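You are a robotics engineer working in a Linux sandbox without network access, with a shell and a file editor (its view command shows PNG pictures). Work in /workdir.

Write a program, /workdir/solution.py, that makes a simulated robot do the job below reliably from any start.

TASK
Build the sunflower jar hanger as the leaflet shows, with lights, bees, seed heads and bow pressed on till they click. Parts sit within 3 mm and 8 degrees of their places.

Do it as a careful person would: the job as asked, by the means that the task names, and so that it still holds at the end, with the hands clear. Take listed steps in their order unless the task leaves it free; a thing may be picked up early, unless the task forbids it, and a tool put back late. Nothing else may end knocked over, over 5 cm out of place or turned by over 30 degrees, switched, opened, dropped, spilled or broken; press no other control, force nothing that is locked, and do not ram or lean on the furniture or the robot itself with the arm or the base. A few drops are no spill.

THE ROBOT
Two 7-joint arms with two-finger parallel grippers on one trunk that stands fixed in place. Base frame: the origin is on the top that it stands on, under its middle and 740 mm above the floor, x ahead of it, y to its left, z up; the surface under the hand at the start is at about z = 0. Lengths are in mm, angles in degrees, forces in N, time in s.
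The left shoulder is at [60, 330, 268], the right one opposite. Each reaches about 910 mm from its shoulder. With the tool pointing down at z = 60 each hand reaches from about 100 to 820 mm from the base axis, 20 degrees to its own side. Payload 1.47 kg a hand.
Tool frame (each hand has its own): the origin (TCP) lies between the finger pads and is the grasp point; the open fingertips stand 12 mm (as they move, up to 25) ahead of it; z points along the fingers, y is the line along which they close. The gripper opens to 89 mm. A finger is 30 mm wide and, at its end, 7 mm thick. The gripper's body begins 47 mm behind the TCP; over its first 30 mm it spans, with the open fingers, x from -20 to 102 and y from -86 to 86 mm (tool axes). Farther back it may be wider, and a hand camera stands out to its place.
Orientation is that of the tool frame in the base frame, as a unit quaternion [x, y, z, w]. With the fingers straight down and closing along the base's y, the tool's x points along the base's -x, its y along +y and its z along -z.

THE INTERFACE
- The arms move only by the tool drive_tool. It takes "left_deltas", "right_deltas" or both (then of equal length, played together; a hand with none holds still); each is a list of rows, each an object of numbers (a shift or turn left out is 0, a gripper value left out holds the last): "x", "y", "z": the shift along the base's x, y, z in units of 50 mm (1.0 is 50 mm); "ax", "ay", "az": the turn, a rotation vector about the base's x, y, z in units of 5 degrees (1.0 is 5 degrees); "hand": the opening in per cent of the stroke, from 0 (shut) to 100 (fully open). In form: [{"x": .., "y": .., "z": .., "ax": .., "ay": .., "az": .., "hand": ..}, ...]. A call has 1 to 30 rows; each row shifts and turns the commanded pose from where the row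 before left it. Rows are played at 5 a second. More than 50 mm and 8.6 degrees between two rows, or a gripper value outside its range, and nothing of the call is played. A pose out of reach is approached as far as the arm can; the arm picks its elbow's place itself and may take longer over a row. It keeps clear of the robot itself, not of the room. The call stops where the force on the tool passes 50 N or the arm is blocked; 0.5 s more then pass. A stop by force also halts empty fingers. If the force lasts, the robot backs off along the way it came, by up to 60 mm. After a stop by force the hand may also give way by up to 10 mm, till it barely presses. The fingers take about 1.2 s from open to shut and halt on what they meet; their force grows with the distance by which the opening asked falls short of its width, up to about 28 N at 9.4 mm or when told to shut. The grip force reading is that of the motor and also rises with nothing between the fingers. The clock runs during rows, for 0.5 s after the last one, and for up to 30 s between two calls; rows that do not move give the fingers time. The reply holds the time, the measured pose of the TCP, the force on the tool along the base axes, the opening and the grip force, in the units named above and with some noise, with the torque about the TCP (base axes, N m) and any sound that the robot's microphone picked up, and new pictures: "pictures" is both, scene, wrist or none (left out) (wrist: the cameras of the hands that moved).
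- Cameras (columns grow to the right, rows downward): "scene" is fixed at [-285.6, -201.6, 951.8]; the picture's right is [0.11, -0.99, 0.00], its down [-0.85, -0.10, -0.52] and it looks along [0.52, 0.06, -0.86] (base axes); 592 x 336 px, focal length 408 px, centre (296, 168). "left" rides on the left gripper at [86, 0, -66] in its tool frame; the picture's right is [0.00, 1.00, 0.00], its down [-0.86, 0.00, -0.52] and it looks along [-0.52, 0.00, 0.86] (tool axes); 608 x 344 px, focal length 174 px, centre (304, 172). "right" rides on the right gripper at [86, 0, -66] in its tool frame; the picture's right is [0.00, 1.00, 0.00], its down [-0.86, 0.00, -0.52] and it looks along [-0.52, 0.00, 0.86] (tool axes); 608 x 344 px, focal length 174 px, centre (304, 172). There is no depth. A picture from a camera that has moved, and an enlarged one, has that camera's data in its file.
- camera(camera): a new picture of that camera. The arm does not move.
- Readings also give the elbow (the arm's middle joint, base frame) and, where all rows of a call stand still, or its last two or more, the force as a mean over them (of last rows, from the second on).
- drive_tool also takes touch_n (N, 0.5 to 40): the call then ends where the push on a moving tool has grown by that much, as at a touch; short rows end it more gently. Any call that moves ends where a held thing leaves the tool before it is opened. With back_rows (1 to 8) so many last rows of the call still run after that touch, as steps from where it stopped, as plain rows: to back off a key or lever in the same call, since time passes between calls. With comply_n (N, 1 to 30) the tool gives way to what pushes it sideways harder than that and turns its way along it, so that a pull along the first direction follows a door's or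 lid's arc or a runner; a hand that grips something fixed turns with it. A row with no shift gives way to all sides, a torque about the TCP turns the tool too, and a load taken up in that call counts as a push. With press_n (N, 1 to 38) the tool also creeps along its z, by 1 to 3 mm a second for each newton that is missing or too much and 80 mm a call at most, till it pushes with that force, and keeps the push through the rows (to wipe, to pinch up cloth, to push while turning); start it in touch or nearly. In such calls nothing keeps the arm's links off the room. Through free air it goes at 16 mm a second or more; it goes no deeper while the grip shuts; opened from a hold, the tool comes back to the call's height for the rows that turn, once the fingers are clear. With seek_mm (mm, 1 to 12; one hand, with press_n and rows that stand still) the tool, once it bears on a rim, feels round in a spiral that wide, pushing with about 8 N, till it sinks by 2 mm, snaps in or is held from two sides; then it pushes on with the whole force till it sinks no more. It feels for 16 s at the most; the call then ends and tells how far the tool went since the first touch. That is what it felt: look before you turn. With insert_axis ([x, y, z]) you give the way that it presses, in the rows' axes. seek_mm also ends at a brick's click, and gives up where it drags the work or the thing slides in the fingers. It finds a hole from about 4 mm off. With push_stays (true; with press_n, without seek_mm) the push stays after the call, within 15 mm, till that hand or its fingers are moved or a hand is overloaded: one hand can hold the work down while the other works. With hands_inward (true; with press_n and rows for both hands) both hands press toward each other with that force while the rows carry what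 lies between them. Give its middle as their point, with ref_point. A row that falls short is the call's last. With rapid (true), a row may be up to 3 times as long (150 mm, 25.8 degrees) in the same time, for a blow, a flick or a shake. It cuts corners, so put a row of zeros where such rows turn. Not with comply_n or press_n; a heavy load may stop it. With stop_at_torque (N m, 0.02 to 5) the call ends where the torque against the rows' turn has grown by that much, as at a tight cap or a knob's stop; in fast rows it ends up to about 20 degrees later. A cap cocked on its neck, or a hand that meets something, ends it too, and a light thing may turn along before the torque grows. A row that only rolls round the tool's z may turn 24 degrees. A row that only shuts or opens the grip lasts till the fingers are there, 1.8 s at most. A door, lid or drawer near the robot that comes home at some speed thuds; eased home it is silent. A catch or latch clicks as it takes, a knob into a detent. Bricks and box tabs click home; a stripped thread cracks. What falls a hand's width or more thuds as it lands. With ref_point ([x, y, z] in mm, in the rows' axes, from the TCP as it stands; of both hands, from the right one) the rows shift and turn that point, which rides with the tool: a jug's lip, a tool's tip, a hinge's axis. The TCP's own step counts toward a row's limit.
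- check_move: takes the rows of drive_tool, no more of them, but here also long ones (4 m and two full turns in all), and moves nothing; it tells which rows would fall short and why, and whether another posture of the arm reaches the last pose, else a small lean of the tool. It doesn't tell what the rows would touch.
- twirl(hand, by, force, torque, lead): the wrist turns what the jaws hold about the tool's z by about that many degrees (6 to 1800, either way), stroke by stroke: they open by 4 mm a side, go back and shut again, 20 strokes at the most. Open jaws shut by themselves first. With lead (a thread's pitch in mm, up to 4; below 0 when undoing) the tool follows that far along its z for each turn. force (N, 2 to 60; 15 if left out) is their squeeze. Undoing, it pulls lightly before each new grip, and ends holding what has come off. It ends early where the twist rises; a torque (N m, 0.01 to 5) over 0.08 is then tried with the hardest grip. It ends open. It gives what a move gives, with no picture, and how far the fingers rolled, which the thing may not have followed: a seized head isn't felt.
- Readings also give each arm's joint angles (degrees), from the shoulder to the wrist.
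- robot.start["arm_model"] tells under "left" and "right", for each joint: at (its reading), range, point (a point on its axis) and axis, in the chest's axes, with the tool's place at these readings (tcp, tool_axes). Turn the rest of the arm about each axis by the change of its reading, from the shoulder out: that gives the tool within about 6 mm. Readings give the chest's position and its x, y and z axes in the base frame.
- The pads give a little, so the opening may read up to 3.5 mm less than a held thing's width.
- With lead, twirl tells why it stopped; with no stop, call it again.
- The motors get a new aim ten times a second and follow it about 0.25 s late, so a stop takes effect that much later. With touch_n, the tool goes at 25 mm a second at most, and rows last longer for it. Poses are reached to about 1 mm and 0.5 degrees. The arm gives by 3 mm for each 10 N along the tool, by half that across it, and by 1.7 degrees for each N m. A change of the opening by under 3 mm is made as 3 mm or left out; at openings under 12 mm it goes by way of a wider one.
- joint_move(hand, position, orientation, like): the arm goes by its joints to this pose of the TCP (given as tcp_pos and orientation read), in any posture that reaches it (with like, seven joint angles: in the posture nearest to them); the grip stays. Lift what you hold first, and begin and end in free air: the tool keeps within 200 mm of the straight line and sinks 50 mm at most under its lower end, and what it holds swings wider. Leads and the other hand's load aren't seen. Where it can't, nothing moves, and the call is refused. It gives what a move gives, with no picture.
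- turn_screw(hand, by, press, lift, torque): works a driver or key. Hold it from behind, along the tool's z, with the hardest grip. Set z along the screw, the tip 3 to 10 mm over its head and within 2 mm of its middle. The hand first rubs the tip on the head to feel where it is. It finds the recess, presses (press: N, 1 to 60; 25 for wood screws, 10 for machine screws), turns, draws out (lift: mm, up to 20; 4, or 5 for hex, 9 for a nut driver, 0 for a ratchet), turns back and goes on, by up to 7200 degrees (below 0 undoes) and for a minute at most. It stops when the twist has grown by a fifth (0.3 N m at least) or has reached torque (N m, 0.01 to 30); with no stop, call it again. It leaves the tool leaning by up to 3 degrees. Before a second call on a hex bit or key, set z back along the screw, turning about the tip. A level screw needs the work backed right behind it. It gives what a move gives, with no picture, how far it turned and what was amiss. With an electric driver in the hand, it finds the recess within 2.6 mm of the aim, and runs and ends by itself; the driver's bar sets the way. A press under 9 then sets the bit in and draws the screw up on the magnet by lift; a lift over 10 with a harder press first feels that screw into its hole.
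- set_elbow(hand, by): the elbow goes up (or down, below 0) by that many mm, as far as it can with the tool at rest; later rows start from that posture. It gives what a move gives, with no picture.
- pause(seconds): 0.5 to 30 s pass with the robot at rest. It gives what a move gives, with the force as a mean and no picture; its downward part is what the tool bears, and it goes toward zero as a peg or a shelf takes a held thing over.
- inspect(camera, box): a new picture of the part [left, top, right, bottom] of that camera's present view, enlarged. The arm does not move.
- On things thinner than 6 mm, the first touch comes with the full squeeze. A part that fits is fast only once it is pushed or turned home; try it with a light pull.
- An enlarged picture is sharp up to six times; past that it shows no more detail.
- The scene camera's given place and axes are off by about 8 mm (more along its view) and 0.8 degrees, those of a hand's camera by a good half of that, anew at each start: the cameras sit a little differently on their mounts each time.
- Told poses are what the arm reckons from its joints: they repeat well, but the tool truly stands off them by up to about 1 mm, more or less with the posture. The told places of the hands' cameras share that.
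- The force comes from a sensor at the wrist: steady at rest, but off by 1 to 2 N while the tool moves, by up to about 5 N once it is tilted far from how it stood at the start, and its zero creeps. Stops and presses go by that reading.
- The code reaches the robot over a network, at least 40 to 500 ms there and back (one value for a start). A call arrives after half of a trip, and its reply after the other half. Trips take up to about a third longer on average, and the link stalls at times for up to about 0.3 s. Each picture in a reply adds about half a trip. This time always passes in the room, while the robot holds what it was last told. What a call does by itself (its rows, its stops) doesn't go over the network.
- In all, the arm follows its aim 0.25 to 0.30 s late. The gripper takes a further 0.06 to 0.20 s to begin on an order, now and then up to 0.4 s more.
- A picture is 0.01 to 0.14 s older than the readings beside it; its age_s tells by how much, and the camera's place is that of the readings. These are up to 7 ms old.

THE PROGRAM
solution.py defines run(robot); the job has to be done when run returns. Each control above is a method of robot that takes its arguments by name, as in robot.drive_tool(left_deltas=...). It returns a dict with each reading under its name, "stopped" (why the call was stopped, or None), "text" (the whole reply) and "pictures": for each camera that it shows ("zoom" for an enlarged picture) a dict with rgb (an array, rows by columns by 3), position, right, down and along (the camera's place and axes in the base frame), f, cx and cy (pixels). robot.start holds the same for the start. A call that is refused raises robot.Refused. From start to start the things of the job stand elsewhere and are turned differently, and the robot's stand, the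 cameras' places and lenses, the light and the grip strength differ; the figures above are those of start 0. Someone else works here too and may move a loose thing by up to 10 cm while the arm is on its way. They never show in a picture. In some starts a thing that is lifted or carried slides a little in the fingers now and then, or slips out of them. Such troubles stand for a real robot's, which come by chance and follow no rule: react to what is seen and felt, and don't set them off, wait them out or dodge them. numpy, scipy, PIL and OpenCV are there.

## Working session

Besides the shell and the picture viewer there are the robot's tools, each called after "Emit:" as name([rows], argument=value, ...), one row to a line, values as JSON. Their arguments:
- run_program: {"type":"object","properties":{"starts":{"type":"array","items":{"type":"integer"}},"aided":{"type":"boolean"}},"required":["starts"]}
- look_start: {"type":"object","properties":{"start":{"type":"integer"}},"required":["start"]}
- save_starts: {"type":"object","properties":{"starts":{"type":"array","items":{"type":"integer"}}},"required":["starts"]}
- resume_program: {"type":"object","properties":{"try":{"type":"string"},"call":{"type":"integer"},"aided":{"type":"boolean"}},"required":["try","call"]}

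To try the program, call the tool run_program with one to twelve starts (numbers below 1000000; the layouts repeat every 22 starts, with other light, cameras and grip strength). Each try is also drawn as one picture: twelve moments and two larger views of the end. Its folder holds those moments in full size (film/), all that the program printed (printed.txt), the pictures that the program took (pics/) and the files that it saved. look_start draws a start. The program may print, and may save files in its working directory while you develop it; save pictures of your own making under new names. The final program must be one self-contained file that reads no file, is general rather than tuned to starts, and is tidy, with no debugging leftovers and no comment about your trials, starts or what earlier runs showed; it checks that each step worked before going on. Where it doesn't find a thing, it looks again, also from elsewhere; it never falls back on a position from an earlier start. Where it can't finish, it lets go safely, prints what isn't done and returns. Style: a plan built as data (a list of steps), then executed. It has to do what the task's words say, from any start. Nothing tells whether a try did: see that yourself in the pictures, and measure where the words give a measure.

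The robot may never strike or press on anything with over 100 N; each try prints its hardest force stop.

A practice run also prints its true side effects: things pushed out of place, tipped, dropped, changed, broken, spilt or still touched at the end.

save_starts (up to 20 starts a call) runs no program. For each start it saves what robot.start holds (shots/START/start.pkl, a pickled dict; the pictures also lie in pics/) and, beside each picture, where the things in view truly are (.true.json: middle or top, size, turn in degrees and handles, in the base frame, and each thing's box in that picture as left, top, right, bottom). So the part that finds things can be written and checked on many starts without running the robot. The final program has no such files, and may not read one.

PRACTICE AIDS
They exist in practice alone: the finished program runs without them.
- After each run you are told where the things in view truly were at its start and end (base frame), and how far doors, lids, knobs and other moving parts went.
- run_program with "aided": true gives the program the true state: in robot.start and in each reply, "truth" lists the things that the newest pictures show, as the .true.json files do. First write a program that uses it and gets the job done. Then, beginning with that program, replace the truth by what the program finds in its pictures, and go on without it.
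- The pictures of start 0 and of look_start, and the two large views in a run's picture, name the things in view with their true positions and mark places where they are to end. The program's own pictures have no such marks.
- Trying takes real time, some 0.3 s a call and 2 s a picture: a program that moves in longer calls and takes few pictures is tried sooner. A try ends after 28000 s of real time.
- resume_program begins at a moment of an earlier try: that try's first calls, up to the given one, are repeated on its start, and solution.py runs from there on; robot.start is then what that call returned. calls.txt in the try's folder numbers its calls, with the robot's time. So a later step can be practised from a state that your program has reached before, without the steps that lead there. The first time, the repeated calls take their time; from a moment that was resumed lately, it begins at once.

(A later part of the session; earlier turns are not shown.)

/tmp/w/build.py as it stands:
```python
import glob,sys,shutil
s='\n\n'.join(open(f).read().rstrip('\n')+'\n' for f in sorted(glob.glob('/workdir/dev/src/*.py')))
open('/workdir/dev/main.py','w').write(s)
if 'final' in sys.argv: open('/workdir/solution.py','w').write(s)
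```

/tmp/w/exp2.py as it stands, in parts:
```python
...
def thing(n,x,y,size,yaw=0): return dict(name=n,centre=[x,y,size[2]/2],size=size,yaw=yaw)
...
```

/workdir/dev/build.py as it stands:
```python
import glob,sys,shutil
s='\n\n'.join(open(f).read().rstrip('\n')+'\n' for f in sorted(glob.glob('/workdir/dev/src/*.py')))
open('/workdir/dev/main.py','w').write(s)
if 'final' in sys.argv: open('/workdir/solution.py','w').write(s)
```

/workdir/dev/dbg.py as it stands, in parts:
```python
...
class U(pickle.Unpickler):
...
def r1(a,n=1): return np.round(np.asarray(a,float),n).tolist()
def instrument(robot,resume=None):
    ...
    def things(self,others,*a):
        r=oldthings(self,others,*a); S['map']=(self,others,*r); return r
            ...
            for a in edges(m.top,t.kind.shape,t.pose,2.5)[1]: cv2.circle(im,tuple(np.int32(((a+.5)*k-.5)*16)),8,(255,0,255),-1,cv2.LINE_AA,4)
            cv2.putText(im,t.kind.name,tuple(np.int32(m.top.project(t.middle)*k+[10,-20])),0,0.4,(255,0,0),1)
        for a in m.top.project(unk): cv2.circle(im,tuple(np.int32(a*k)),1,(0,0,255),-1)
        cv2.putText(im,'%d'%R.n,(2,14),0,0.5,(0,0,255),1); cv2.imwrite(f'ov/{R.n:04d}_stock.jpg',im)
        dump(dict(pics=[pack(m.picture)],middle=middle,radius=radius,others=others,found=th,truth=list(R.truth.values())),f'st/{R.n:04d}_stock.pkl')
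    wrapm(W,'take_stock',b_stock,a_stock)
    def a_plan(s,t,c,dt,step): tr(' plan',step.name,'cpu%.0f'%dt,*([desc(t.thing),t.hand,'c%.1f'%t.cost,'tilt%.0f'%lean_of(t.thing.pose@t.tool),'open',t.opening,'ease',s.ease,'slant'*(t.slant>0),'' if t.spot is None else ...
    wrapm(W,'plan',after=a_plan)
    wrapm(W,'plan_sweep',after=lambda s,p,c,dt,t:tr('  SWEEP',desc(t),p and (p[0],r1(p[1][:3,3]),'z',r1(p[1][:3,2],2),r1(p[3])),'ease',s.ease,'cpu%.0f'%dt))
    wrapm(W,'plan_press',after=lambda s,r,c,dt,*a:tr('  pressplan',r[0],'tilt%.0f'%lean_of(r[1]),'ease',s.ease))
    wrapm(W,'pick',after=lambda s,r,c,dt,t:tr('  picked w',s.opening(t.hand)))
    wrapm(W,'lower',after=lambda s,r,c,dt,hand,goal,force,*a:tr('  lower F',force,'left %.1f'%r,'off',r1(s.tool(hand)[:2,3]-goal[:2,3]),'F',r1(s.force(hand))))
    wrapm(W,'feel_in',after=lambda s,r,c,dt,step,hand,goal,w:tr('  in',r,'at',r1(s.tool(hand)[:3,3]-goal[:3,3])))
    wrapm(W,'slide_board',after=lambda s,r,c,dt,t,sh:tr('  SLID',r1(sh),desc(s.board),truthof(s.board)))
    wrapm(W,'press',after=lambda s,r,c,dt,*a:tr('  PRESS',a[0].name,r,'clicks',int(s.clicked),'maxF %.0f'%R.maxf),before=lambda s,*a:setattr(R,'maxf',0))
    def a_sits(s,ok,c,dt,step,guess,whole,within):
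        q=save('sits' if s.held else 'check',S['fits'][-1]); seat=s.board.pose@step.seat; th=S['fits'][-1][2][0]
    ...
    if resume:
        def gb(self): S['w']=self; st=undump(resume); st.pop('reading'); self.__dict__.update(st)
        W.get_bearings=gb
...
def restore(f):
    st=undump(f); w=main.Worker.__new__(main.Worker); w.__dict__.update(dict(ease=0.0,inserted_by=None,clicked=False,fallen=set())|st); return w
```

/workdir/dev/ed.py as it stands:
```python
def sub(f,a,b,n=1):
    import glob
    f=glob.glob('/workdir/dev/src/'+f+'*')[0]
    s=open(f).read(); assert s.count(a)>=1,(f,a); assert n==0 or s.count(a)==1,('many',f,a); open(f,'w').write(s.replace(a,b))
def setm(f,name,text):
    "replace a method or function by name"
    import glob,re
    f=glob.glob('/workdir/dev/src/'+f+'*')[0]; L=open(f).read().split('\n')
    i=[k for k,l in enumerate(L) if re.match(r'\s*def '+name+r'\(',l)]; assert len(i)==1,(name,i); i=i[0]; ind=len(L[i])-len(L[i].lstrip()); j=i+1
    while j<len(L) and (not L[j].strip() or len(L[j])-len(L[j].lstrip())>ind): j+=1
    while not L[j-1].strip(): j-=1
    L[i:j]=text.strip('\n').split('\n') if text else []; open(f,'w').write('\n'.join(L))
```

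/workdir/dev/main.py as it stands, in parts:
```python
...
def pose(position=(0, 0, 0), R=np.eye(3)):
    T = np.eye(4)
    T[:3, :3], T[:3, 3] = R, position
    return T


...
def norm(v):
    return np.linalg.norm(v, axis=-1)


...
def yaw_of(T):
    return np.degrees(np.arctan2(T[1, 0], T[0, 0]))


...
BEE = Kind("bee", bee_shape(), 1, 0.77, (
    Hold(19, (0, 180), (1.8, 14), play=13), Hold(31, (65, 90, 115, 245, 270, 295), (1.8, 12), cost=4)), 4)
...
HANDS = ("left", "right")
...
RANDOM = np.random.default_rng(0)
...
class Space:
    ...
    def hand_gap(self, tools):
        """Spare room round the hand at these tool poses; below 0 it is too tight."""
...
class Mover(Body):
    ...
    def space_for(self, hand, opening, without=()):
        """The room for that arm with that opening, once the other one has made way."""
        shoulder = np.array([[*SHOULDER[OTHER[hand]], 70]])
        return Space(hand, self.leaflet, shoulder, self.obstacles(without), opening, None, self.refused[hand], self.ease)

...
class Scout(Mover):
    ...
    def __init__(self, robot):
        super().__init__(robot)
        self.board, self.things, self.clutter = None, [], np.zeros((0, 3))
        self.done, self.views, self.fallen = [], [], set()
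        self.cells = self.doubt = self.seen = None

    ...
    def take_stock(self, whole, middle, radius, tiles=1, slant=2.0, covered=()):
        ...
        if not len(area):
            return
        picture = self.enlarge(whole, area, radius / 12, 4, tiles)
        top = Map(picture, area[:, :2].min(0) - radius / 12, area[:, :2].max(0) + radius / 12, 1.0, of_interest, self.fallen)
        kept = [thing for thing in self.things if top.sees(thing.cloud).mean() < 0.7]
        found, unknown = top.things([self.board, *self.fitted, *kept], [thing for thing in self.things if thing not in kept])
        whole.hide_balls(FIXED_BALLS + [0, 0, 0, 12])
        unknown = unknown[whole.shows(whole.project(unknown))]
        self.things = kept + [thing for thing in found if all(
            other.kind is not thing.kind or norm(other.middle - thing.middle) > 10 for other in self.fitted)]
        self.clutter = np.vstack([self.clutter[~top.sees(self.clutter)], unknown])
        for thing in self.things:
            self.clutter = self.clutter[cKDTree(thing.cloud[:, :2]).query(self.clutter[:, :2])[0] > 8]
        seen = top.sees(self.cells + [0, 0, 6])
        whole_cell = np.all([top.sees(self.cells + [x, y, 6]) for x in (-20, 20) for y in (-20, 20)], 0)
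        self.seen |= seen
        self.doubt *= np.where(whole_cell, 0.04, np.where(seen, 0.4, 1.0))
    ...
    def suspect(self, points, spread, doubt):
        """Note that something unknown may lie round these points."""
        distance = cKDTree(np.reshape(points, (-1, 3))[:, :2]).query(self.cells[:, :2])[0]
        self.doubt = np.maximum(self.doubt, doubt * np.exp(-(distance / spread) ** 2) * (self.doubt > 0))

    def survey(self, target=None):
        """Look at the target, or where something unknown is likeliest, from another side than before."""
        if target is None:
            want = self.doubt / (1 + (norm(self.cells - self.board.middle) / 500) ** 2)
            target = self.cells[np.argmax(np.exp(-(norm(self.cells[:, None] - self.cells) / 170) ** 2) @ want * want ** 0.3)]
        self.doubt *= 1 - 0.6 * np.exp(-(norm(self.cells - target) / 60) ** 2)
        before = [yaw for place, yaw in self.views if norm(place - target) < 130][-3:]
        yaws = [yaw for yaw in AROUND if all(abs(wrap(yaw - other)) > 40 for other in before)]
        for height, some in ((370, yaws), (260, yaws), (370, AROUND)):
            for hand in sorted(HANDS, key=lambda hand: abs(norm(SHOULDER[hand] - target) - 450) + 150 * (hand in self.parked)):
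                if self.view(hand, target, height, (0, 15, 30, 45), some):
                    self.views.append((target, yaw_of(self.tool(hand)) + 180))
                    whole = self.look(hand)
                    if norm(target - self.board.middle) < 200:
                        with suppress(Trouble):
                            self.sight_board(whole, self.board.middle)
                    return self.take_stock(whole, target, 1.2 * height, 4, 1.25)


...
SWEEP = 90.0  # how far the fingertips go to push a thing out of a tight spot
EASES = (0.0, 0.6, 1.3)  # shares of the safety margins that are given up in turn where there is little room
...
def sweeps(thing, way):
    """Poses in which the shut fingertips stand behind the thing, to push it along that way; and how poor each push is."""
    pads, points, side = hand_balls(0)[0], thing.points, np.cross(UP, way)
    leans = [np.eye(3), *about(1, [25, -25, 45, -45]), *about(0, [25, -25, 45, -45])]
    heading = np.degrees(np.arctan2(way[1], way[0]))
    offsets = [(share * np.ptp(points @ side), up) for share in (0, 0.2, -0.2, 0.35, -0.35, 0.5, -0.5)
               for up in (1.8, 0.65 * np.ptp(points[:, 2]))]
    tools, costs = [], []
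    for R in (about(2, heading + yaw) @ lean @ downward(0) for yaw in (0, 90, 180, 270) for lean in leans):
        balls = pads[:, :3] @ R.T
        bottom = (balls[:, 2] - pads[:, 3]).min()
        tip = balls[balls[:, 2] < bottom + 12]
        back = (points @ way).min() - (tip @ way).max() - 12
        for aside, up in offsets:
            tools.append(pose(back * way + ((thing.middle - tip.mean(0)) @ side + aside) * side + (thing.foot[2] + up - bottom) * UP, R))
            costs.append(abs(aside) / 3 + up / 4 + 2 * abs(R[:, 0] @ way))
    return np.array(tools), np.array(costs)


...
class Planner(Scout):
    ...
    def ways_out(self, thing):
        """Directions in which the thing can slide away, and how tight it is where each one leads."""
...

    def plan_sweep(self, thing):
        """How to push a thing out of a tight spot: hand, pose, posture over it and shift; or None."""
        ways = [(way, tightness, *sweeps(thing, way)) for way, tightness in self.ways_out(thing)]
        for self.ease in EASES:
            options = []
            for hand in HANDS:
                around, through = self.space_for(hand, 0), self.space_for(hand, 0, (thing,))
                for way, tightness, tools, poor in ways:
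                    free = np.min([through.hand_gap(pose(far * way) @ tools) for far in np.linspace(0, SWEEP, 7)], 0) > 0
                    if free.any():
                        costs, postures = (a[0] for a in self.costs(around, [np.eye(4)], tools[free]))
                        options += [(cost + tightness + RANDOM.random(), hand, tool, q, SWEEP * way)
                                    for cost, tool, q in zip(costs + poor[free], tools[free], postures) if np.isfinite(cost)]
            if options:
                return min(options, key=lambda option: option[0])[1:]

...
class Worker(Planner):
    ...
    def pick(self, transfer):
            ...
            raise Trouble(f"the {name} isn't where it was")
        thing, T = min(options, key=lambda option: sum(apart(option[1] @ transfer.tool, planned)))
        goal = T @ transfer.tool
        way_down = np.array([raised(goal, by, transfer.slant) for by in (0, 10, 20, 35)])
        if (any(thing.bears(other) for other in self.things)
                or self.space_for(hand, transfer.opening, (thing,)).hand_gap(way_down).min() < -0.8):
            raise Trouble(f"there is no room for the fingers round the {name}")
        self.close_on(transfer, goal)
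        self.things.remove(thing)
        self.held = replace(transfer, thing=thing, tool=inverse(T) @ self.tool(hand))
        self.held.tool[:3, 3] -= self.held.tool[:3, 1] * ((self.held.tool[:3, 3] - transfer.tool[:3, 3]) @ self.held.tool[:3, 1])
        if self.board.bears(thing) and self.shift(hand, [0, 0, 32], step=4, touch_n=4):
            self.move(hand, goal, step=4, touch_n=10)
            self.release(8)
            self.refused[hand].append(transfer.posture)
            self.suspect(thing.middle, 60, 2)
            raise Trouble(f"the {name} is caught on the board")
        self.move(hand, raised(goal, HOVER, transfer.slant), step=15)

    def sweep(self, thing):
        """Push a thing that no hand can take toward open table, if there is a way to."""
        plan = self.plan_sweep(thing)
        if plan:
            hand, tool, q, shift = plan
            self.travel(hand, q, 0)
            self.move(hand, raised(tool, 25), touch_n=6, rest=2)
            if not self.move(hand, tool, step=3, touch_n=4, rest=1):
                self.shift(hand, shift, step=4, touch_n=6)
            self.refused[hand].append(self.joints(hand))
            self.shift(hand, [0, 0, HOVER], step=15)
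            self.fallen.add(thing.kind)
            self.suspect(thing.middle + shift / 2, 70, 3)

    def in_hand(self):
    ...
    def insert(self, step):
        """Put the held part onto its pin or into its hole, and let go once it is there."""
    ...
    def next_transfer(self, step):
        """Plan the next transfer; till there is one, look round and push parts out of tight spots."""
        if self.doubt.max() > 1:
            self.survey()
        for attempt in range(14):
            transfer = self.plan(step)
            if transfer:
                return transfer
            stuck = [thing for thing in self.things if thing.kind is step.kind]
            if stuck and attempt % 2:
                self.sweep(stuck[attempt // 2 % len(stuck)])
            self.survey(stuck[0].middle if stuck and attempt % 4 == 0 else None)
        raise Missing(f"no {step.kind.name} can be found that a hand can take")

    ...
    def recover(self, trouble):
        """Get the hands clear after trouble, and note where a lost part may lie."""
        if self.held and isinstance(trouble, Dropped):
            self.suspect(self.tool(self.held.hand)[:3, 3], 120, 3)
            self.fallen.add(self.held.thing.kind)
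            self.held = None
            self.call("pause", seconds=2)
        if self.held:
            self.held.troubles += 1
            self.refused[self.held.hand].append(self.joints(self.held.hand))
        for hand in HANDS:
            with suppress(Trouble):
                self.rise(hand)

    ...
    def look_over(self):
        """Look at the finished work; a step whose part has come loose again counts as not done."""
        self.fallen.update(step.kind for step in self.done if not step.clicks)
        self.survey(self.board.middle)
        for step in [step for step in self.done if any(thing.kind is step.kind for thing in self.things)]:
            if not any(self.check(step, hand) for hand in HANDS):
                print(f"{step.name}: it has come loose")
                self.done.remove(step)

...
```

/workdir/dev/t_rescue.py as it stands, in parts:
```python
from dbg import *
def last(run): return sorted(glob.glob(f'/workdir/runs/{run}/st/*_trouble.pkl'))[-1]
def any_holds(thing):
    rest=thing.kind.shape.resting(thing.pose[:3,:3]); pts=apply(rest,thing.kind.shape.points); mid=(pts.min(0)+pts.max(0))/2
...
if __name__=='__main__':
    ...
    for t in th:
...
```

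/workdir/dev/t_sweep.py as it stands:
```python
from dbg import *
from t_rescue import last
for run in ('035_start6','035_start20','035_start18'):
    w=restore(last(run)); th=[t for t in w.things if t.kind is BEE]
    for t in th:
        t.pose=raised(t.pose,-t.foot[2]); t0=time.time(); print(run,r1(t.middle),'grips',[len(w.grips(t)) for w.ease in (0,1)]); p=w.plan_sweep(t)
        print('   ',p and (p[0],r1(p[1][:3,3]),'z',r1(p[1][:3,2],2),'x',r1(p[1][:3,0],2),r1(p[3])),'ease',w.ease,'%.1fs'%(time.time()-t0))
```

```bash
cd /workdir/runs; cut -c1-200 036_start20/trace.txt | grep -v "plan bee 3 cpu[0-9]* None\|board q" | head -50
```

```text
[0 604s] STEP bee 3 real 0
[17 611s]   stock [128.0, -555.0] 444.0 cpu8 found ['large orange ring[311.0, -718.0]', 'large yellow ring[208.0, -376.0]', 'small orange ring[455.0, -709.0]', 'small yellow ring[403.0, -592.0]', 'red
[34 636s]   stock [695.0, 198.0] 444.0 cpu2 found ['light[474.0, 60.0]', 'light[588.0, 304.0]', 'light[448.0, 299.0]'] unk 151 known 13
[48 641s]   stock [365.0, 106.0] 444.0 cpu7 found ['rack[383.0, 159.0]', 'light[419.0, 2.0]', 'light[474.0, 60.0]', 'light[587.0, 303.0]', 'light[447.0, 298.0]', 'light[487.0, 2.0]'] unk 66 known 13
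[66 656s]   stock [668.0, -432.0] 444.0 cpu5 found ['small yellow ring@[402.5, -592.6, 6.0] y14.4 l0.0 T[403.0, -592.0, 6.0] y-37.0 tilt0 z[0.0, 12.0]', 'brown seed head@[467.2, -363.4, 6.0] y2.8 l0.0
[78 670s]   stock [664.0, 438.0] 444.0 cpu1 found ['light@[447.1, 299.2, 6.5] y117.3 l89.0 T[446.0, 300.0, 6.0] y24.0 tilt89 z[-2.0, 14.0]', 'light@[587.5, 303.9, 6.5] y-17.8 l89.0 T[587.0, 304.0, 6.0
[83 680s] PRINT bee 3: the left arm was stopped on its way: it fell short
[83 680s] TROUBLE Trouble the left arm was stopped on its way: it fell short
[99 686s]   stock [189.0, -735.0] 444.0 cpu7 found ['large orange ring[311.0, -718.0]', 'large yellow ring[208.0, -376.0]', 'small orange ring[454.0, -709.0]', 'small yellow ring[402.0, -592.0]', 'red
[115 703s]   stock [725.0, 78.0] 444.0 cpu2 found ['light[585.0, 304.0]', 'light[472.0, 60.0]', 'light[486.0, 3.0]'] unk 0 known 13
[128 710s]   stock [729.0, -642.0] 444.0 cpu2 found ['small yellow ring@[401.7, -592.4, 6.0] y14.5 l0.0 T[403.0, -592.0, 6.0] y-37.0 tilt0 z[0.0, 12.0]'] unk 0 known 13
[140 722s]   stock [-26.0, 374.0] 444.0 cpu0 found [] unk 0 known 13
[157 728s]   stock [336.0, -134.0] 444.0 cpu9 found ['rack[382.0, 161.0]', 'large yellow ring[208.0, -375.0]', 'brown seed head[468.0, -363.0]', 'bee[58.0, -20.0]', 'light[486.0, 4.0]', 'light[473.0, 
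[157 728s]   SWEEP bee@[57.7, -20.1, 7.4] y59.2 l0.0 ('left', [56.7, -65.2, 22.7], 'z', [-0.61, 0.35, -0.71], [45.0, 77.9, 0.0]) ease 0.6 cpu8
[183 776s]   stock [96.0, 15.0] 444.0 cpu9 found ['rack[382.0, 158.0]', 'large yellow ring[207.0, -376.0]', 'bow[215.0, 324.0]', 'light[485.0, 2.0]', 'light[472.0, 59.0]', 'light[418.0, 1.0]'] unk 51 
[199 794s]   stock [66.0, -15.0] 444.0 cpu6 found ['large yellow ring@[208.1, -378.1, 6.0] y17.7 l0.0 T[209.0, -376.0, 6.0] y-8.0 tilt0 z[0.0, 12.0]'] unk 46 known 14
[199 794s]   SWEEP bee@[57.7, -20.1, 7.4] y59.2 l0.0 ('left', [89.1, 11.7, 22.7], 'z', [-0.68, 0.18, -0.71], [-23.3, -86.9, 0.0]) ease 0.6 cpu8
[223 832s]   stock [66.0, -75.0] 444.0 cpu9 found ['bow@[213.8, 323.3, 8.2] y-49.8 l0.0 '] unk 122 known 13
[234 846s]   stock [66.0, -15.0] 444.0 cpu5 found ['light[486.0, 2.0]', 'light[473.0, 59.0]', 'light[419.0, 1.0]'] unk 90 known 13
[251 864s]   stock [366.0, -134.0] 444.0 cpu9 found ['rack[381.0, 159.0]', 'large yellow ring[207.0, -377.0]', 'red seed head[373.0, -462.0]', 'brown seed head[467.0, -364.0]', 'light[485.0, 3.0]', 'l
[266 876s]   stock [366.0, -134.0] 444.0 cpu10 found ['rack[382.0, 158.0]', 'red seed head[374.0, -463.0]', 'brown seed head[467.0, -365.0]', 'bee[59.0, -6.0]', 'light[485.0, 2.0]', 'light[418.0, 1.0]
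[266 876s]   SWEEP bee@[59.3, -5.5, 7.4] y66.0 l0.0 ('right', [73.0, 36.6, 22.7], 'z', [-0.68, -0.18, -0.71], [23.3, -86.9, 0.0]) ease 0.6 cpu8
[288 918s]   stock [66.0, -45.0] 444.0 cpu8 found ['large yellow ring[208.0, -377.0]', 'bee[53.0, -31.0]', 'bow[213.0, 323.0]'] unk 32 known 14
[300 932s]   stock [53.0, -31.0] 444.0 cpu4 found ['light@[485.6, 4.0, 6.5] y-102.5 l89.0 T[487.0, 4.0, 6.0] y-9.0 tilt89 z[-2.0, 14.0]', 'light@[417.9, 2.7, 6.5] y45.1 l89.0 T[420.0, 4.0, 6.0] y139.0
[315 941s]   stock [366.0, -164.0] 444.0 cpu8 found ['red seed head[374.0, -462.0]', 'brown seed head[468.0, -364.0]', 'bee[52.0, -31.0]', 'light[485.0, 3.0]', 'light[418.0, 2.0]', 'light[472.0, 60.0]
[315 941s] PRINT bee 3: no bee can be found that a hand can take
[315 941s] TROUBLE Missing no bee can be found that a hand can take
[330 954s]   stock [52.0, -31.0] 444.0 cpu9 found ['bee@[52.5, -30.6, 7.4] y3.6 l0.0 T[54.0, -30.0, 7.0] y-177.0 tilt180 z[0.0, 15.0]', 'bow@[213.4, 325.1, 8.2] y-49.6 l0.0 '] unk 104 known 14
[330 954s]   SWEEP bee@[52.5, -30.6, 7.4] y3.6 l0.0 ('left', [43.7, -74.0, 22.7], 'z', [-0.5, 0.5, -0.71], [63.6, 63.6, 0.0]) ease 0.0 cpu4
[358 1005s]   stock [96.0, -15.0] 444.0 cpu6 found ['large yellow ring@[208.1, -378.0, 6.0] y17.7 l0.0 T[209.0, -376.0, 6.0] y-8.0 tilt0 z[0.0, 12.0]', 'light@[418.7, 1.0, 6.5] y44.9 l89.0 T[420.0, 4.
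[373 1016s]   stock [66.0, -15.0] 444.0 cpu12 found ['rack[382.0, 158.0]', 'bee[57.0, -15.0]', 'light[485.0, 2.0]', 'light[472.0, 59.0]', 'light[418.0, 1.0]'] unk 79 known 14
[373 1016s]   SWEEP bee@[57.1, -14.8, 7.4] y21.3 l0.0 ('right', [91.1, 11.8, 22.7], 'z', [-0.68, 0.18, -0.71], [-23.3, -86.9, 0.0]) ease 0.0 cpu5
[400 1069s]   stock [66.0, -75.0] 444.0 cpu11 found ['rack[381.0, 159.0]', 'large yellow ring[209.0, -377.0]', 'bee[40.0, -47.0]', 'light[486.0, 4.0]', 'light[472.0, 60.0]', 'light[418.0, 2.0]'] unk 9
[415 1087s]   stock [57.0, -15.0] 444.0 cpu10 found ['bee@[40.3, -47.4, 7.4] y-54.1 l0.0 T[41.0, -46.0, 7.0] y126.0 tilt180 z[0.0, 15.0]', 'bow@[213.5, 324.9, 8.2] y-49.6 l0.0 '] unk 77 known 15
[415 1087s]   SWEEP bee@[57.1, -14.8, 7.4] y21.3 l0.0 ('right', [72.9, -56.1, 30.5], 'z', [-0.68, 0.18, -0.71], [23.3, 86.9, 0.0]) ease 0.6 cpu7
[441 1139s]   stock [96.0, 15.0] 444.0 cpu8 found ['large yellow ring[209.0, -376.0]', 'bee[41.0, -47.0]', 'light[418.0, 3.0]'] unk 106 known 15
[453 1154s]   stock [66.0, -15.0] 444.0 cpu7 found ['bee@[40.7, -47.4, 7.4] y-54.4 l0.0 T[41.0, -46.0, 7.0] y126.0 tilt180 z[0.0, 15.0]'] unk 125 known 14
[453 1154s]   SWEEP bee@[40.7, -47.4, 7.4] y-54.4 l0.0 ('left', [33.2, -87.7, 22.7], 'z', [-0.5, 0.5, -0.71], [63.6, 63.6, 0.0]) ease 0.0 cpu4
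[482 1205s]   stock [96.0, -15.0] 444.0 cpu9 found ['large yellow ring[207.0, -377.0]', 'bee[60.0, -12.0]', 'bow[214.0, 324.0]'] unk 4 known 14
[494 1218s]   stock [60.0, -12.0] 444.0 cpu8 found ['bee[61.0, -12.0]', 'light[486.0, 2.0]', 'light[418.0, 1.0]'] unk 94 known 14
[494 1218s]   SWEEP bee@[61.1, -12.3, 7.4] y3.0 l0.0 ('left', [92.0, 14.7, 22.7], 'z', [-0.68, 0.18, -0.71], [-23.3, -86.9, 0.0]) ease 0.0 cpu5
[517 1260s]   stock [66.0, -75.0] 444.0 cpu11 found ['bee@[39.3, -51.1, 7.4] y-63.4 l0.0 T[40.0, -51.0, 7.0] y117.0 tilt180 z[0.0, 15.0]', 'bow@[213.8, 323.3, 8.2] y-49.8 l0.0 '] unk 109 known 14
[532 1276s]   stock [66.0, -15.0] 444.0 cpu9 found ['large yellow ring@[208.5, -378.0, 6.0] y17.7 l0.0 T[209.0, -376.0, 6.0] y-8.0 tilt0 z[0.0, 12.0]', 'bee@[39.9, -51.8, 7.4] y-63.2 l0.0 T[40.0, -51.
[532 1276s]   SWEEP bee@[39.9, -51.8, 7.4] y-63.2 l0.0 ('left', [36.5, -86.1, 36.2], 'z', [-0.5, 0.5, -0.71], [63.6, 63.6, 0.0]) ease 0.0 cpu4
[556 1318s]   stock [96.0, -15.0] 444.0 cpu9 found ['bee[57.0, -27.0]', 'light[485.0, 2.0]', 'light[472.0, 59.0]', 'light[418.0, 1.0]'] unk 78 known 14
[568 1332s]   stock [57.0, -27.0] 444.0 cpu10 found ['rack[382.0, 158.0]', 'bee[57.0, -27.0]', 'bow[215.0, 324.0]'] unk 42 known 14
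[568 1332s]   SWEEP bee@[56.7, -26.7, 7.4] y-3.2 l0.0 ('right', [59.3, -67.1, 22.7], 'z', [-0.61, 0.35, -0.71], [45.0, 77.9, 0.0]) ease 0.0 cpu5
[598 1390s]   stock [96.0, 15.0] 444.0 cpu7 found ['bow@[213.4, 324.9, 8.2] y-49.6 l0.0 ', 'light@[418.3, 2.6, 6.5] y45.1 l89.0 T[420.0, 4.0, 6.0] y139.0 tilt89 z[-2.0, 14.0]'] unk 50 known 14
[598 1390s] PRINT bee 3: no bee can be found that a hand can take
[598 1390s] TROUBLE Missing no bee can be found that a hand can take
```

```bash
cd /workdir/dev; cat > /tmp/e6.py <<'EOF'
import sys; sys.path.insert(0,'/workdir/dev')
from ed import *
sub('80',"costs.append(abs(aside) / 3 + up / 4 + 2 * abs(R[:, 0] @ way))","costs.append(abs(aside) + up / 4 + 2 * abs(R[:, 0] @ way))")
setm('80','plan_sweep','''
    def plan_sweep(self, thing):
        """How to push a thing out of a tight spot: hand, pose, posture over it and shift; or None."""
        self.ease, options = EASES[-1], []
        for way, tightness in self.ways_out(thing):
            tools, poor = sweeps(thing, way)
            for hand in HANDS:
                through = self.space_for(hand, 0, (thing,))
                free = np.min([through.hand_gap(pose(far * way) @ tools) for far in np.linspace(0, SWEEP, 7)], 0) > 0
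                if free.any():
                    costs, postures = (a[0] for a in self.costs(self.space_for(hand, 0), [np.eye(4)], tools[free]))
                    options += [(cost + tightness + RANDOM.random(), hand, tool, q, SWEEP * way)
                                for cost, tool, q in zip(costs + poor[free], tools[free], postures) if np.isfinite(cost)]
        return min(options, key=lambda option: option[0])[1:] if options else None
''')
sub('75',"        self.done, self.views, self.fallen = [], [], set()\n","        self.done, self.views = [], []\n        self.fallen = {}  # the kinds that may lie any way up, and where such a part was last\n")
sub('75',"""        self.things = kept + [thing for thing in found if all(""","""        self.fallen.update({thing.kind: thing.middle for thing in self.things if thing.kind in self.fallen and thing not in kept
                            and all(norm(thing.middle - other.middle) > 30 for other in found)})
        self.things = kept + [thing for thing in found if all(""")
sub('75','''    def survey(self, target=None):
''','''    def lose(self, kind, place, spread):
        """Note that a part of that kind lies somewhere round that place, any way up."""
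        self.fallen[kind] = place * [1, 1, 0]
        self.suspect(place, spread, 3)

    def survey(self, target=None):
''')
sub('90',"""            self.fallen.add(thing.kind)
            self.suspect(thing.middle + shift / 2, 70, 3)
""","""            self.things.remove(thing)
            self.lose(thing.kind, thing.middle + shift / 2, 70)
""")
sub('90',"""            self.fallen.add(thing.kind)
            self.suspect(placed.middle, 70, 3)
""","""            self.lose(thing.kind, placed.middle, 70)
""")
sub('90',"""            self.suspect(self.tool(self.held.hand)[:3, 3], 120, 3)
            self.fallen.add(self.held.thing.kind)
""","""            self.lose(self.held.thing.kind, self.tool(self.held.hand)[:3, 3], 120)
""")
sub('90',"self.fallen.update(step.kind for step in self.done if not step.clicks)","self.fallen.update({step.kind: self.board.middle for step in self.done if not step.clicks})")
sub('90',"""            if stuck and attempt % 2:
                self.sweep(stuck[attempt // 2 % len(stuck)])
            self.survey(stuck[0].middle if stuck and attempt % 4 == 0 else None)
""","""            if stuck and attempt > 1:
                self.sweep(stuck[attempt % len(stuck)])
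            self.survey(self.fallen.get(step.kind) if attempt % 2 else None)
""")
s=open('/workdir/dev/dbg.py').read()
s=s.replace("st.pop('reading'); self.__dict__.update(st)","st.pop('reading'); self.__dict__.update(st); self.fallen=self.fallen if isinstance(self.fallen,dict) else {k:self.board.middle for k in self.fallen}")
open('/workdir/dev/dbg.py','w').write(s)
EOF
python3 /tmp/e6.py; python3 build.py; python3 t_sweep.py; cat > /tmp/t.py <<'EOF'
import sys; sys.path.insert(0,'/workdir/dev')
from dbg import *
from t_rescue import last
w=restore(last('035_start6')); t=[t for t in w.things if t.kind is BEE][0]
print(r1(w.leaflet[:3,3]),yaw_of(w.leaflet),[(r1(a,2),r1(b)) for a,b in w.ways_out(t)], r1(w.clutter[norm(w.clutter-t.middle)<120],0)[::6])
w.ease=1.3
for way,_ in w.ways_out(t):
    tools,poor=sweeps(t,way); th=w.space_for('left',0,(t,))
    g=np.min([th.hand_gap(pose(far*way)@tools) for far in np.linspace(0,90,7)],0); print(r1(way,2),r1(g.max()),(g>0).sum())
EOF
python3 /tmp/t.py
```

```text
035_start6 [622.4, 34.9, 7.4] grips [0, 0]
    None ease 1.3 5.1s
035_start20 [58.9, -20.9, 13.5] grips [0, 0]
    ('left', [53.8, -63.5, 22.7], 'z', [-0.61, 0.35, -0.71], 'x', [-0.5, -0.87, -0.0], [45.0, 77.9, 0.0]) ease 1.3 6.4s
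035_start18 [147.5, 363.0, 9.5] grips [0, 0]
    ('left', [175.5, 338.8, 33.3], 'z', [-0.61, -0.35, -0.71], 'x', [-0.5, 0.87, -0.0], [-45.0, 77.9, 0.0]) ease 1.3 3.7s
[512.5, -189.4, 0.0] -0.7740727404644114 [([0.5, 0.87, 0.0], 4.5), ([0.26, 0.97, 0.0], 4.0), ([0.0, 1.0, 0.0], 3.7), ([-0.26, 0.97, 0.0], 3.4), ([-0.5, 0.87, 0.0], 3.4), ([-0.71, 0.71, 0.0], 4.8), ([-0.87, 0.5, 0.0], 4.7), ([-0.97, 0.26, 0.0], 5.4), ([-1.0, 0.0, 0.0], 7.3), ([-0.97, -0.26, 0.0], 7.0), ([-0.87, -0.5, 0.0], 6.8), ([-0.71, -0.71, 0.0], 6.7)] []
[0.5, 0.87, 0.0] -19.8 0
[0.26, 0.97, 0.0] -14.1 0
[0.0, 1.0, 0.0] -12.7 0
[-0.26, 0.97, 0.0] -9.9 0
[-0.5, 0.87, 0.0] -9.9 0
[-0.71, 0.71, 0.0] -8.8 0
[-0.87, 0.5, 0.0] -9.9 0
[-0.97, 0.26, 0.0] -6.1 0
[-1.0, 0.0, 0.0] -0.1 0
[-0.97, -0.26, 0.0] -7.2 0
[-0.87, -0.5, 0.0] -9.9 0
[-0.71, -0.71, 0.0] -17.8 0
```

```bash
cd /workdir; ls dev dev/src; wc -l dev/src/*.py; ls runs | tail -20
```

```text
dev:
__pycache__
allplan.sh
ba.py
ba0.npy
base.py
boardtop.py
build.py
cal.pkl
d1.pkl
d2.pkl
dbg.py
drops.py
ed.py
exp.py
exp2.py
final_v1.py
kin.py
kit.py
lab.pkl
leaflets.pkl
lows.py
main.py
mont.py
probe_all.pkl
raw.py
resume.txt
show.py
src
sumr.py
surv.py
t_bias.py
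t_bow.py
t_cal.py
t_det.py
t_det2.py
t_det3.py
t_dim.py
t_fall.py
t_feat.py
t_give.py
t_hand.py
t_leaflet.py
t_miss.py
t_paint.py
t_parts.py
t_parts2.py
t_pat.py
t_plan.py
t_probe.py
t_probe2.py
t_ref.py
t_rescue.py
t_rough.py
t_route.py
t_slips.py
t_stock.py
t_sweep.py
t_tune.py
t_v.py
t_why.py
truthall.py
wrapper.py
x_drop.py
x_flip.py
x_resume.py

dev/src:
00_head.py
10_shapes.py
20_arm.py
30_space.py
40_picture.py
45_fit.py
50_finding.py
60_body.py
70_mover.py
75_scout.py
80_planner.py
90_worker.py
95_run.py
   125 dev/src/00_head.py
   344 dev/src/10_shapes.py
   121 dev/src/20_arm.py
   200 dev/src/30_space.py
   183 dev/src/40_picture.py
   100 dev/src/45_fit.py
   215 dev/src/50_finding.py
   126 dev/src/60_body.py
    89 dev/src/70_mover.py
   169 dev/src/75_scout.py
   267 dev/src/80_planner.py
   370 dev/src/90_worker.py
    30 dev/src/95_run.py
  2339 total
032_start17
032_start19
033_start10
033_start12
033_start17
033_start18
033_start19
033_start7
034_start30
034_start36
034_start37
035_start11
035_start16
035_start18
035_start20
035_start3
035_start5
035_start6
035_start9
036_start20
```

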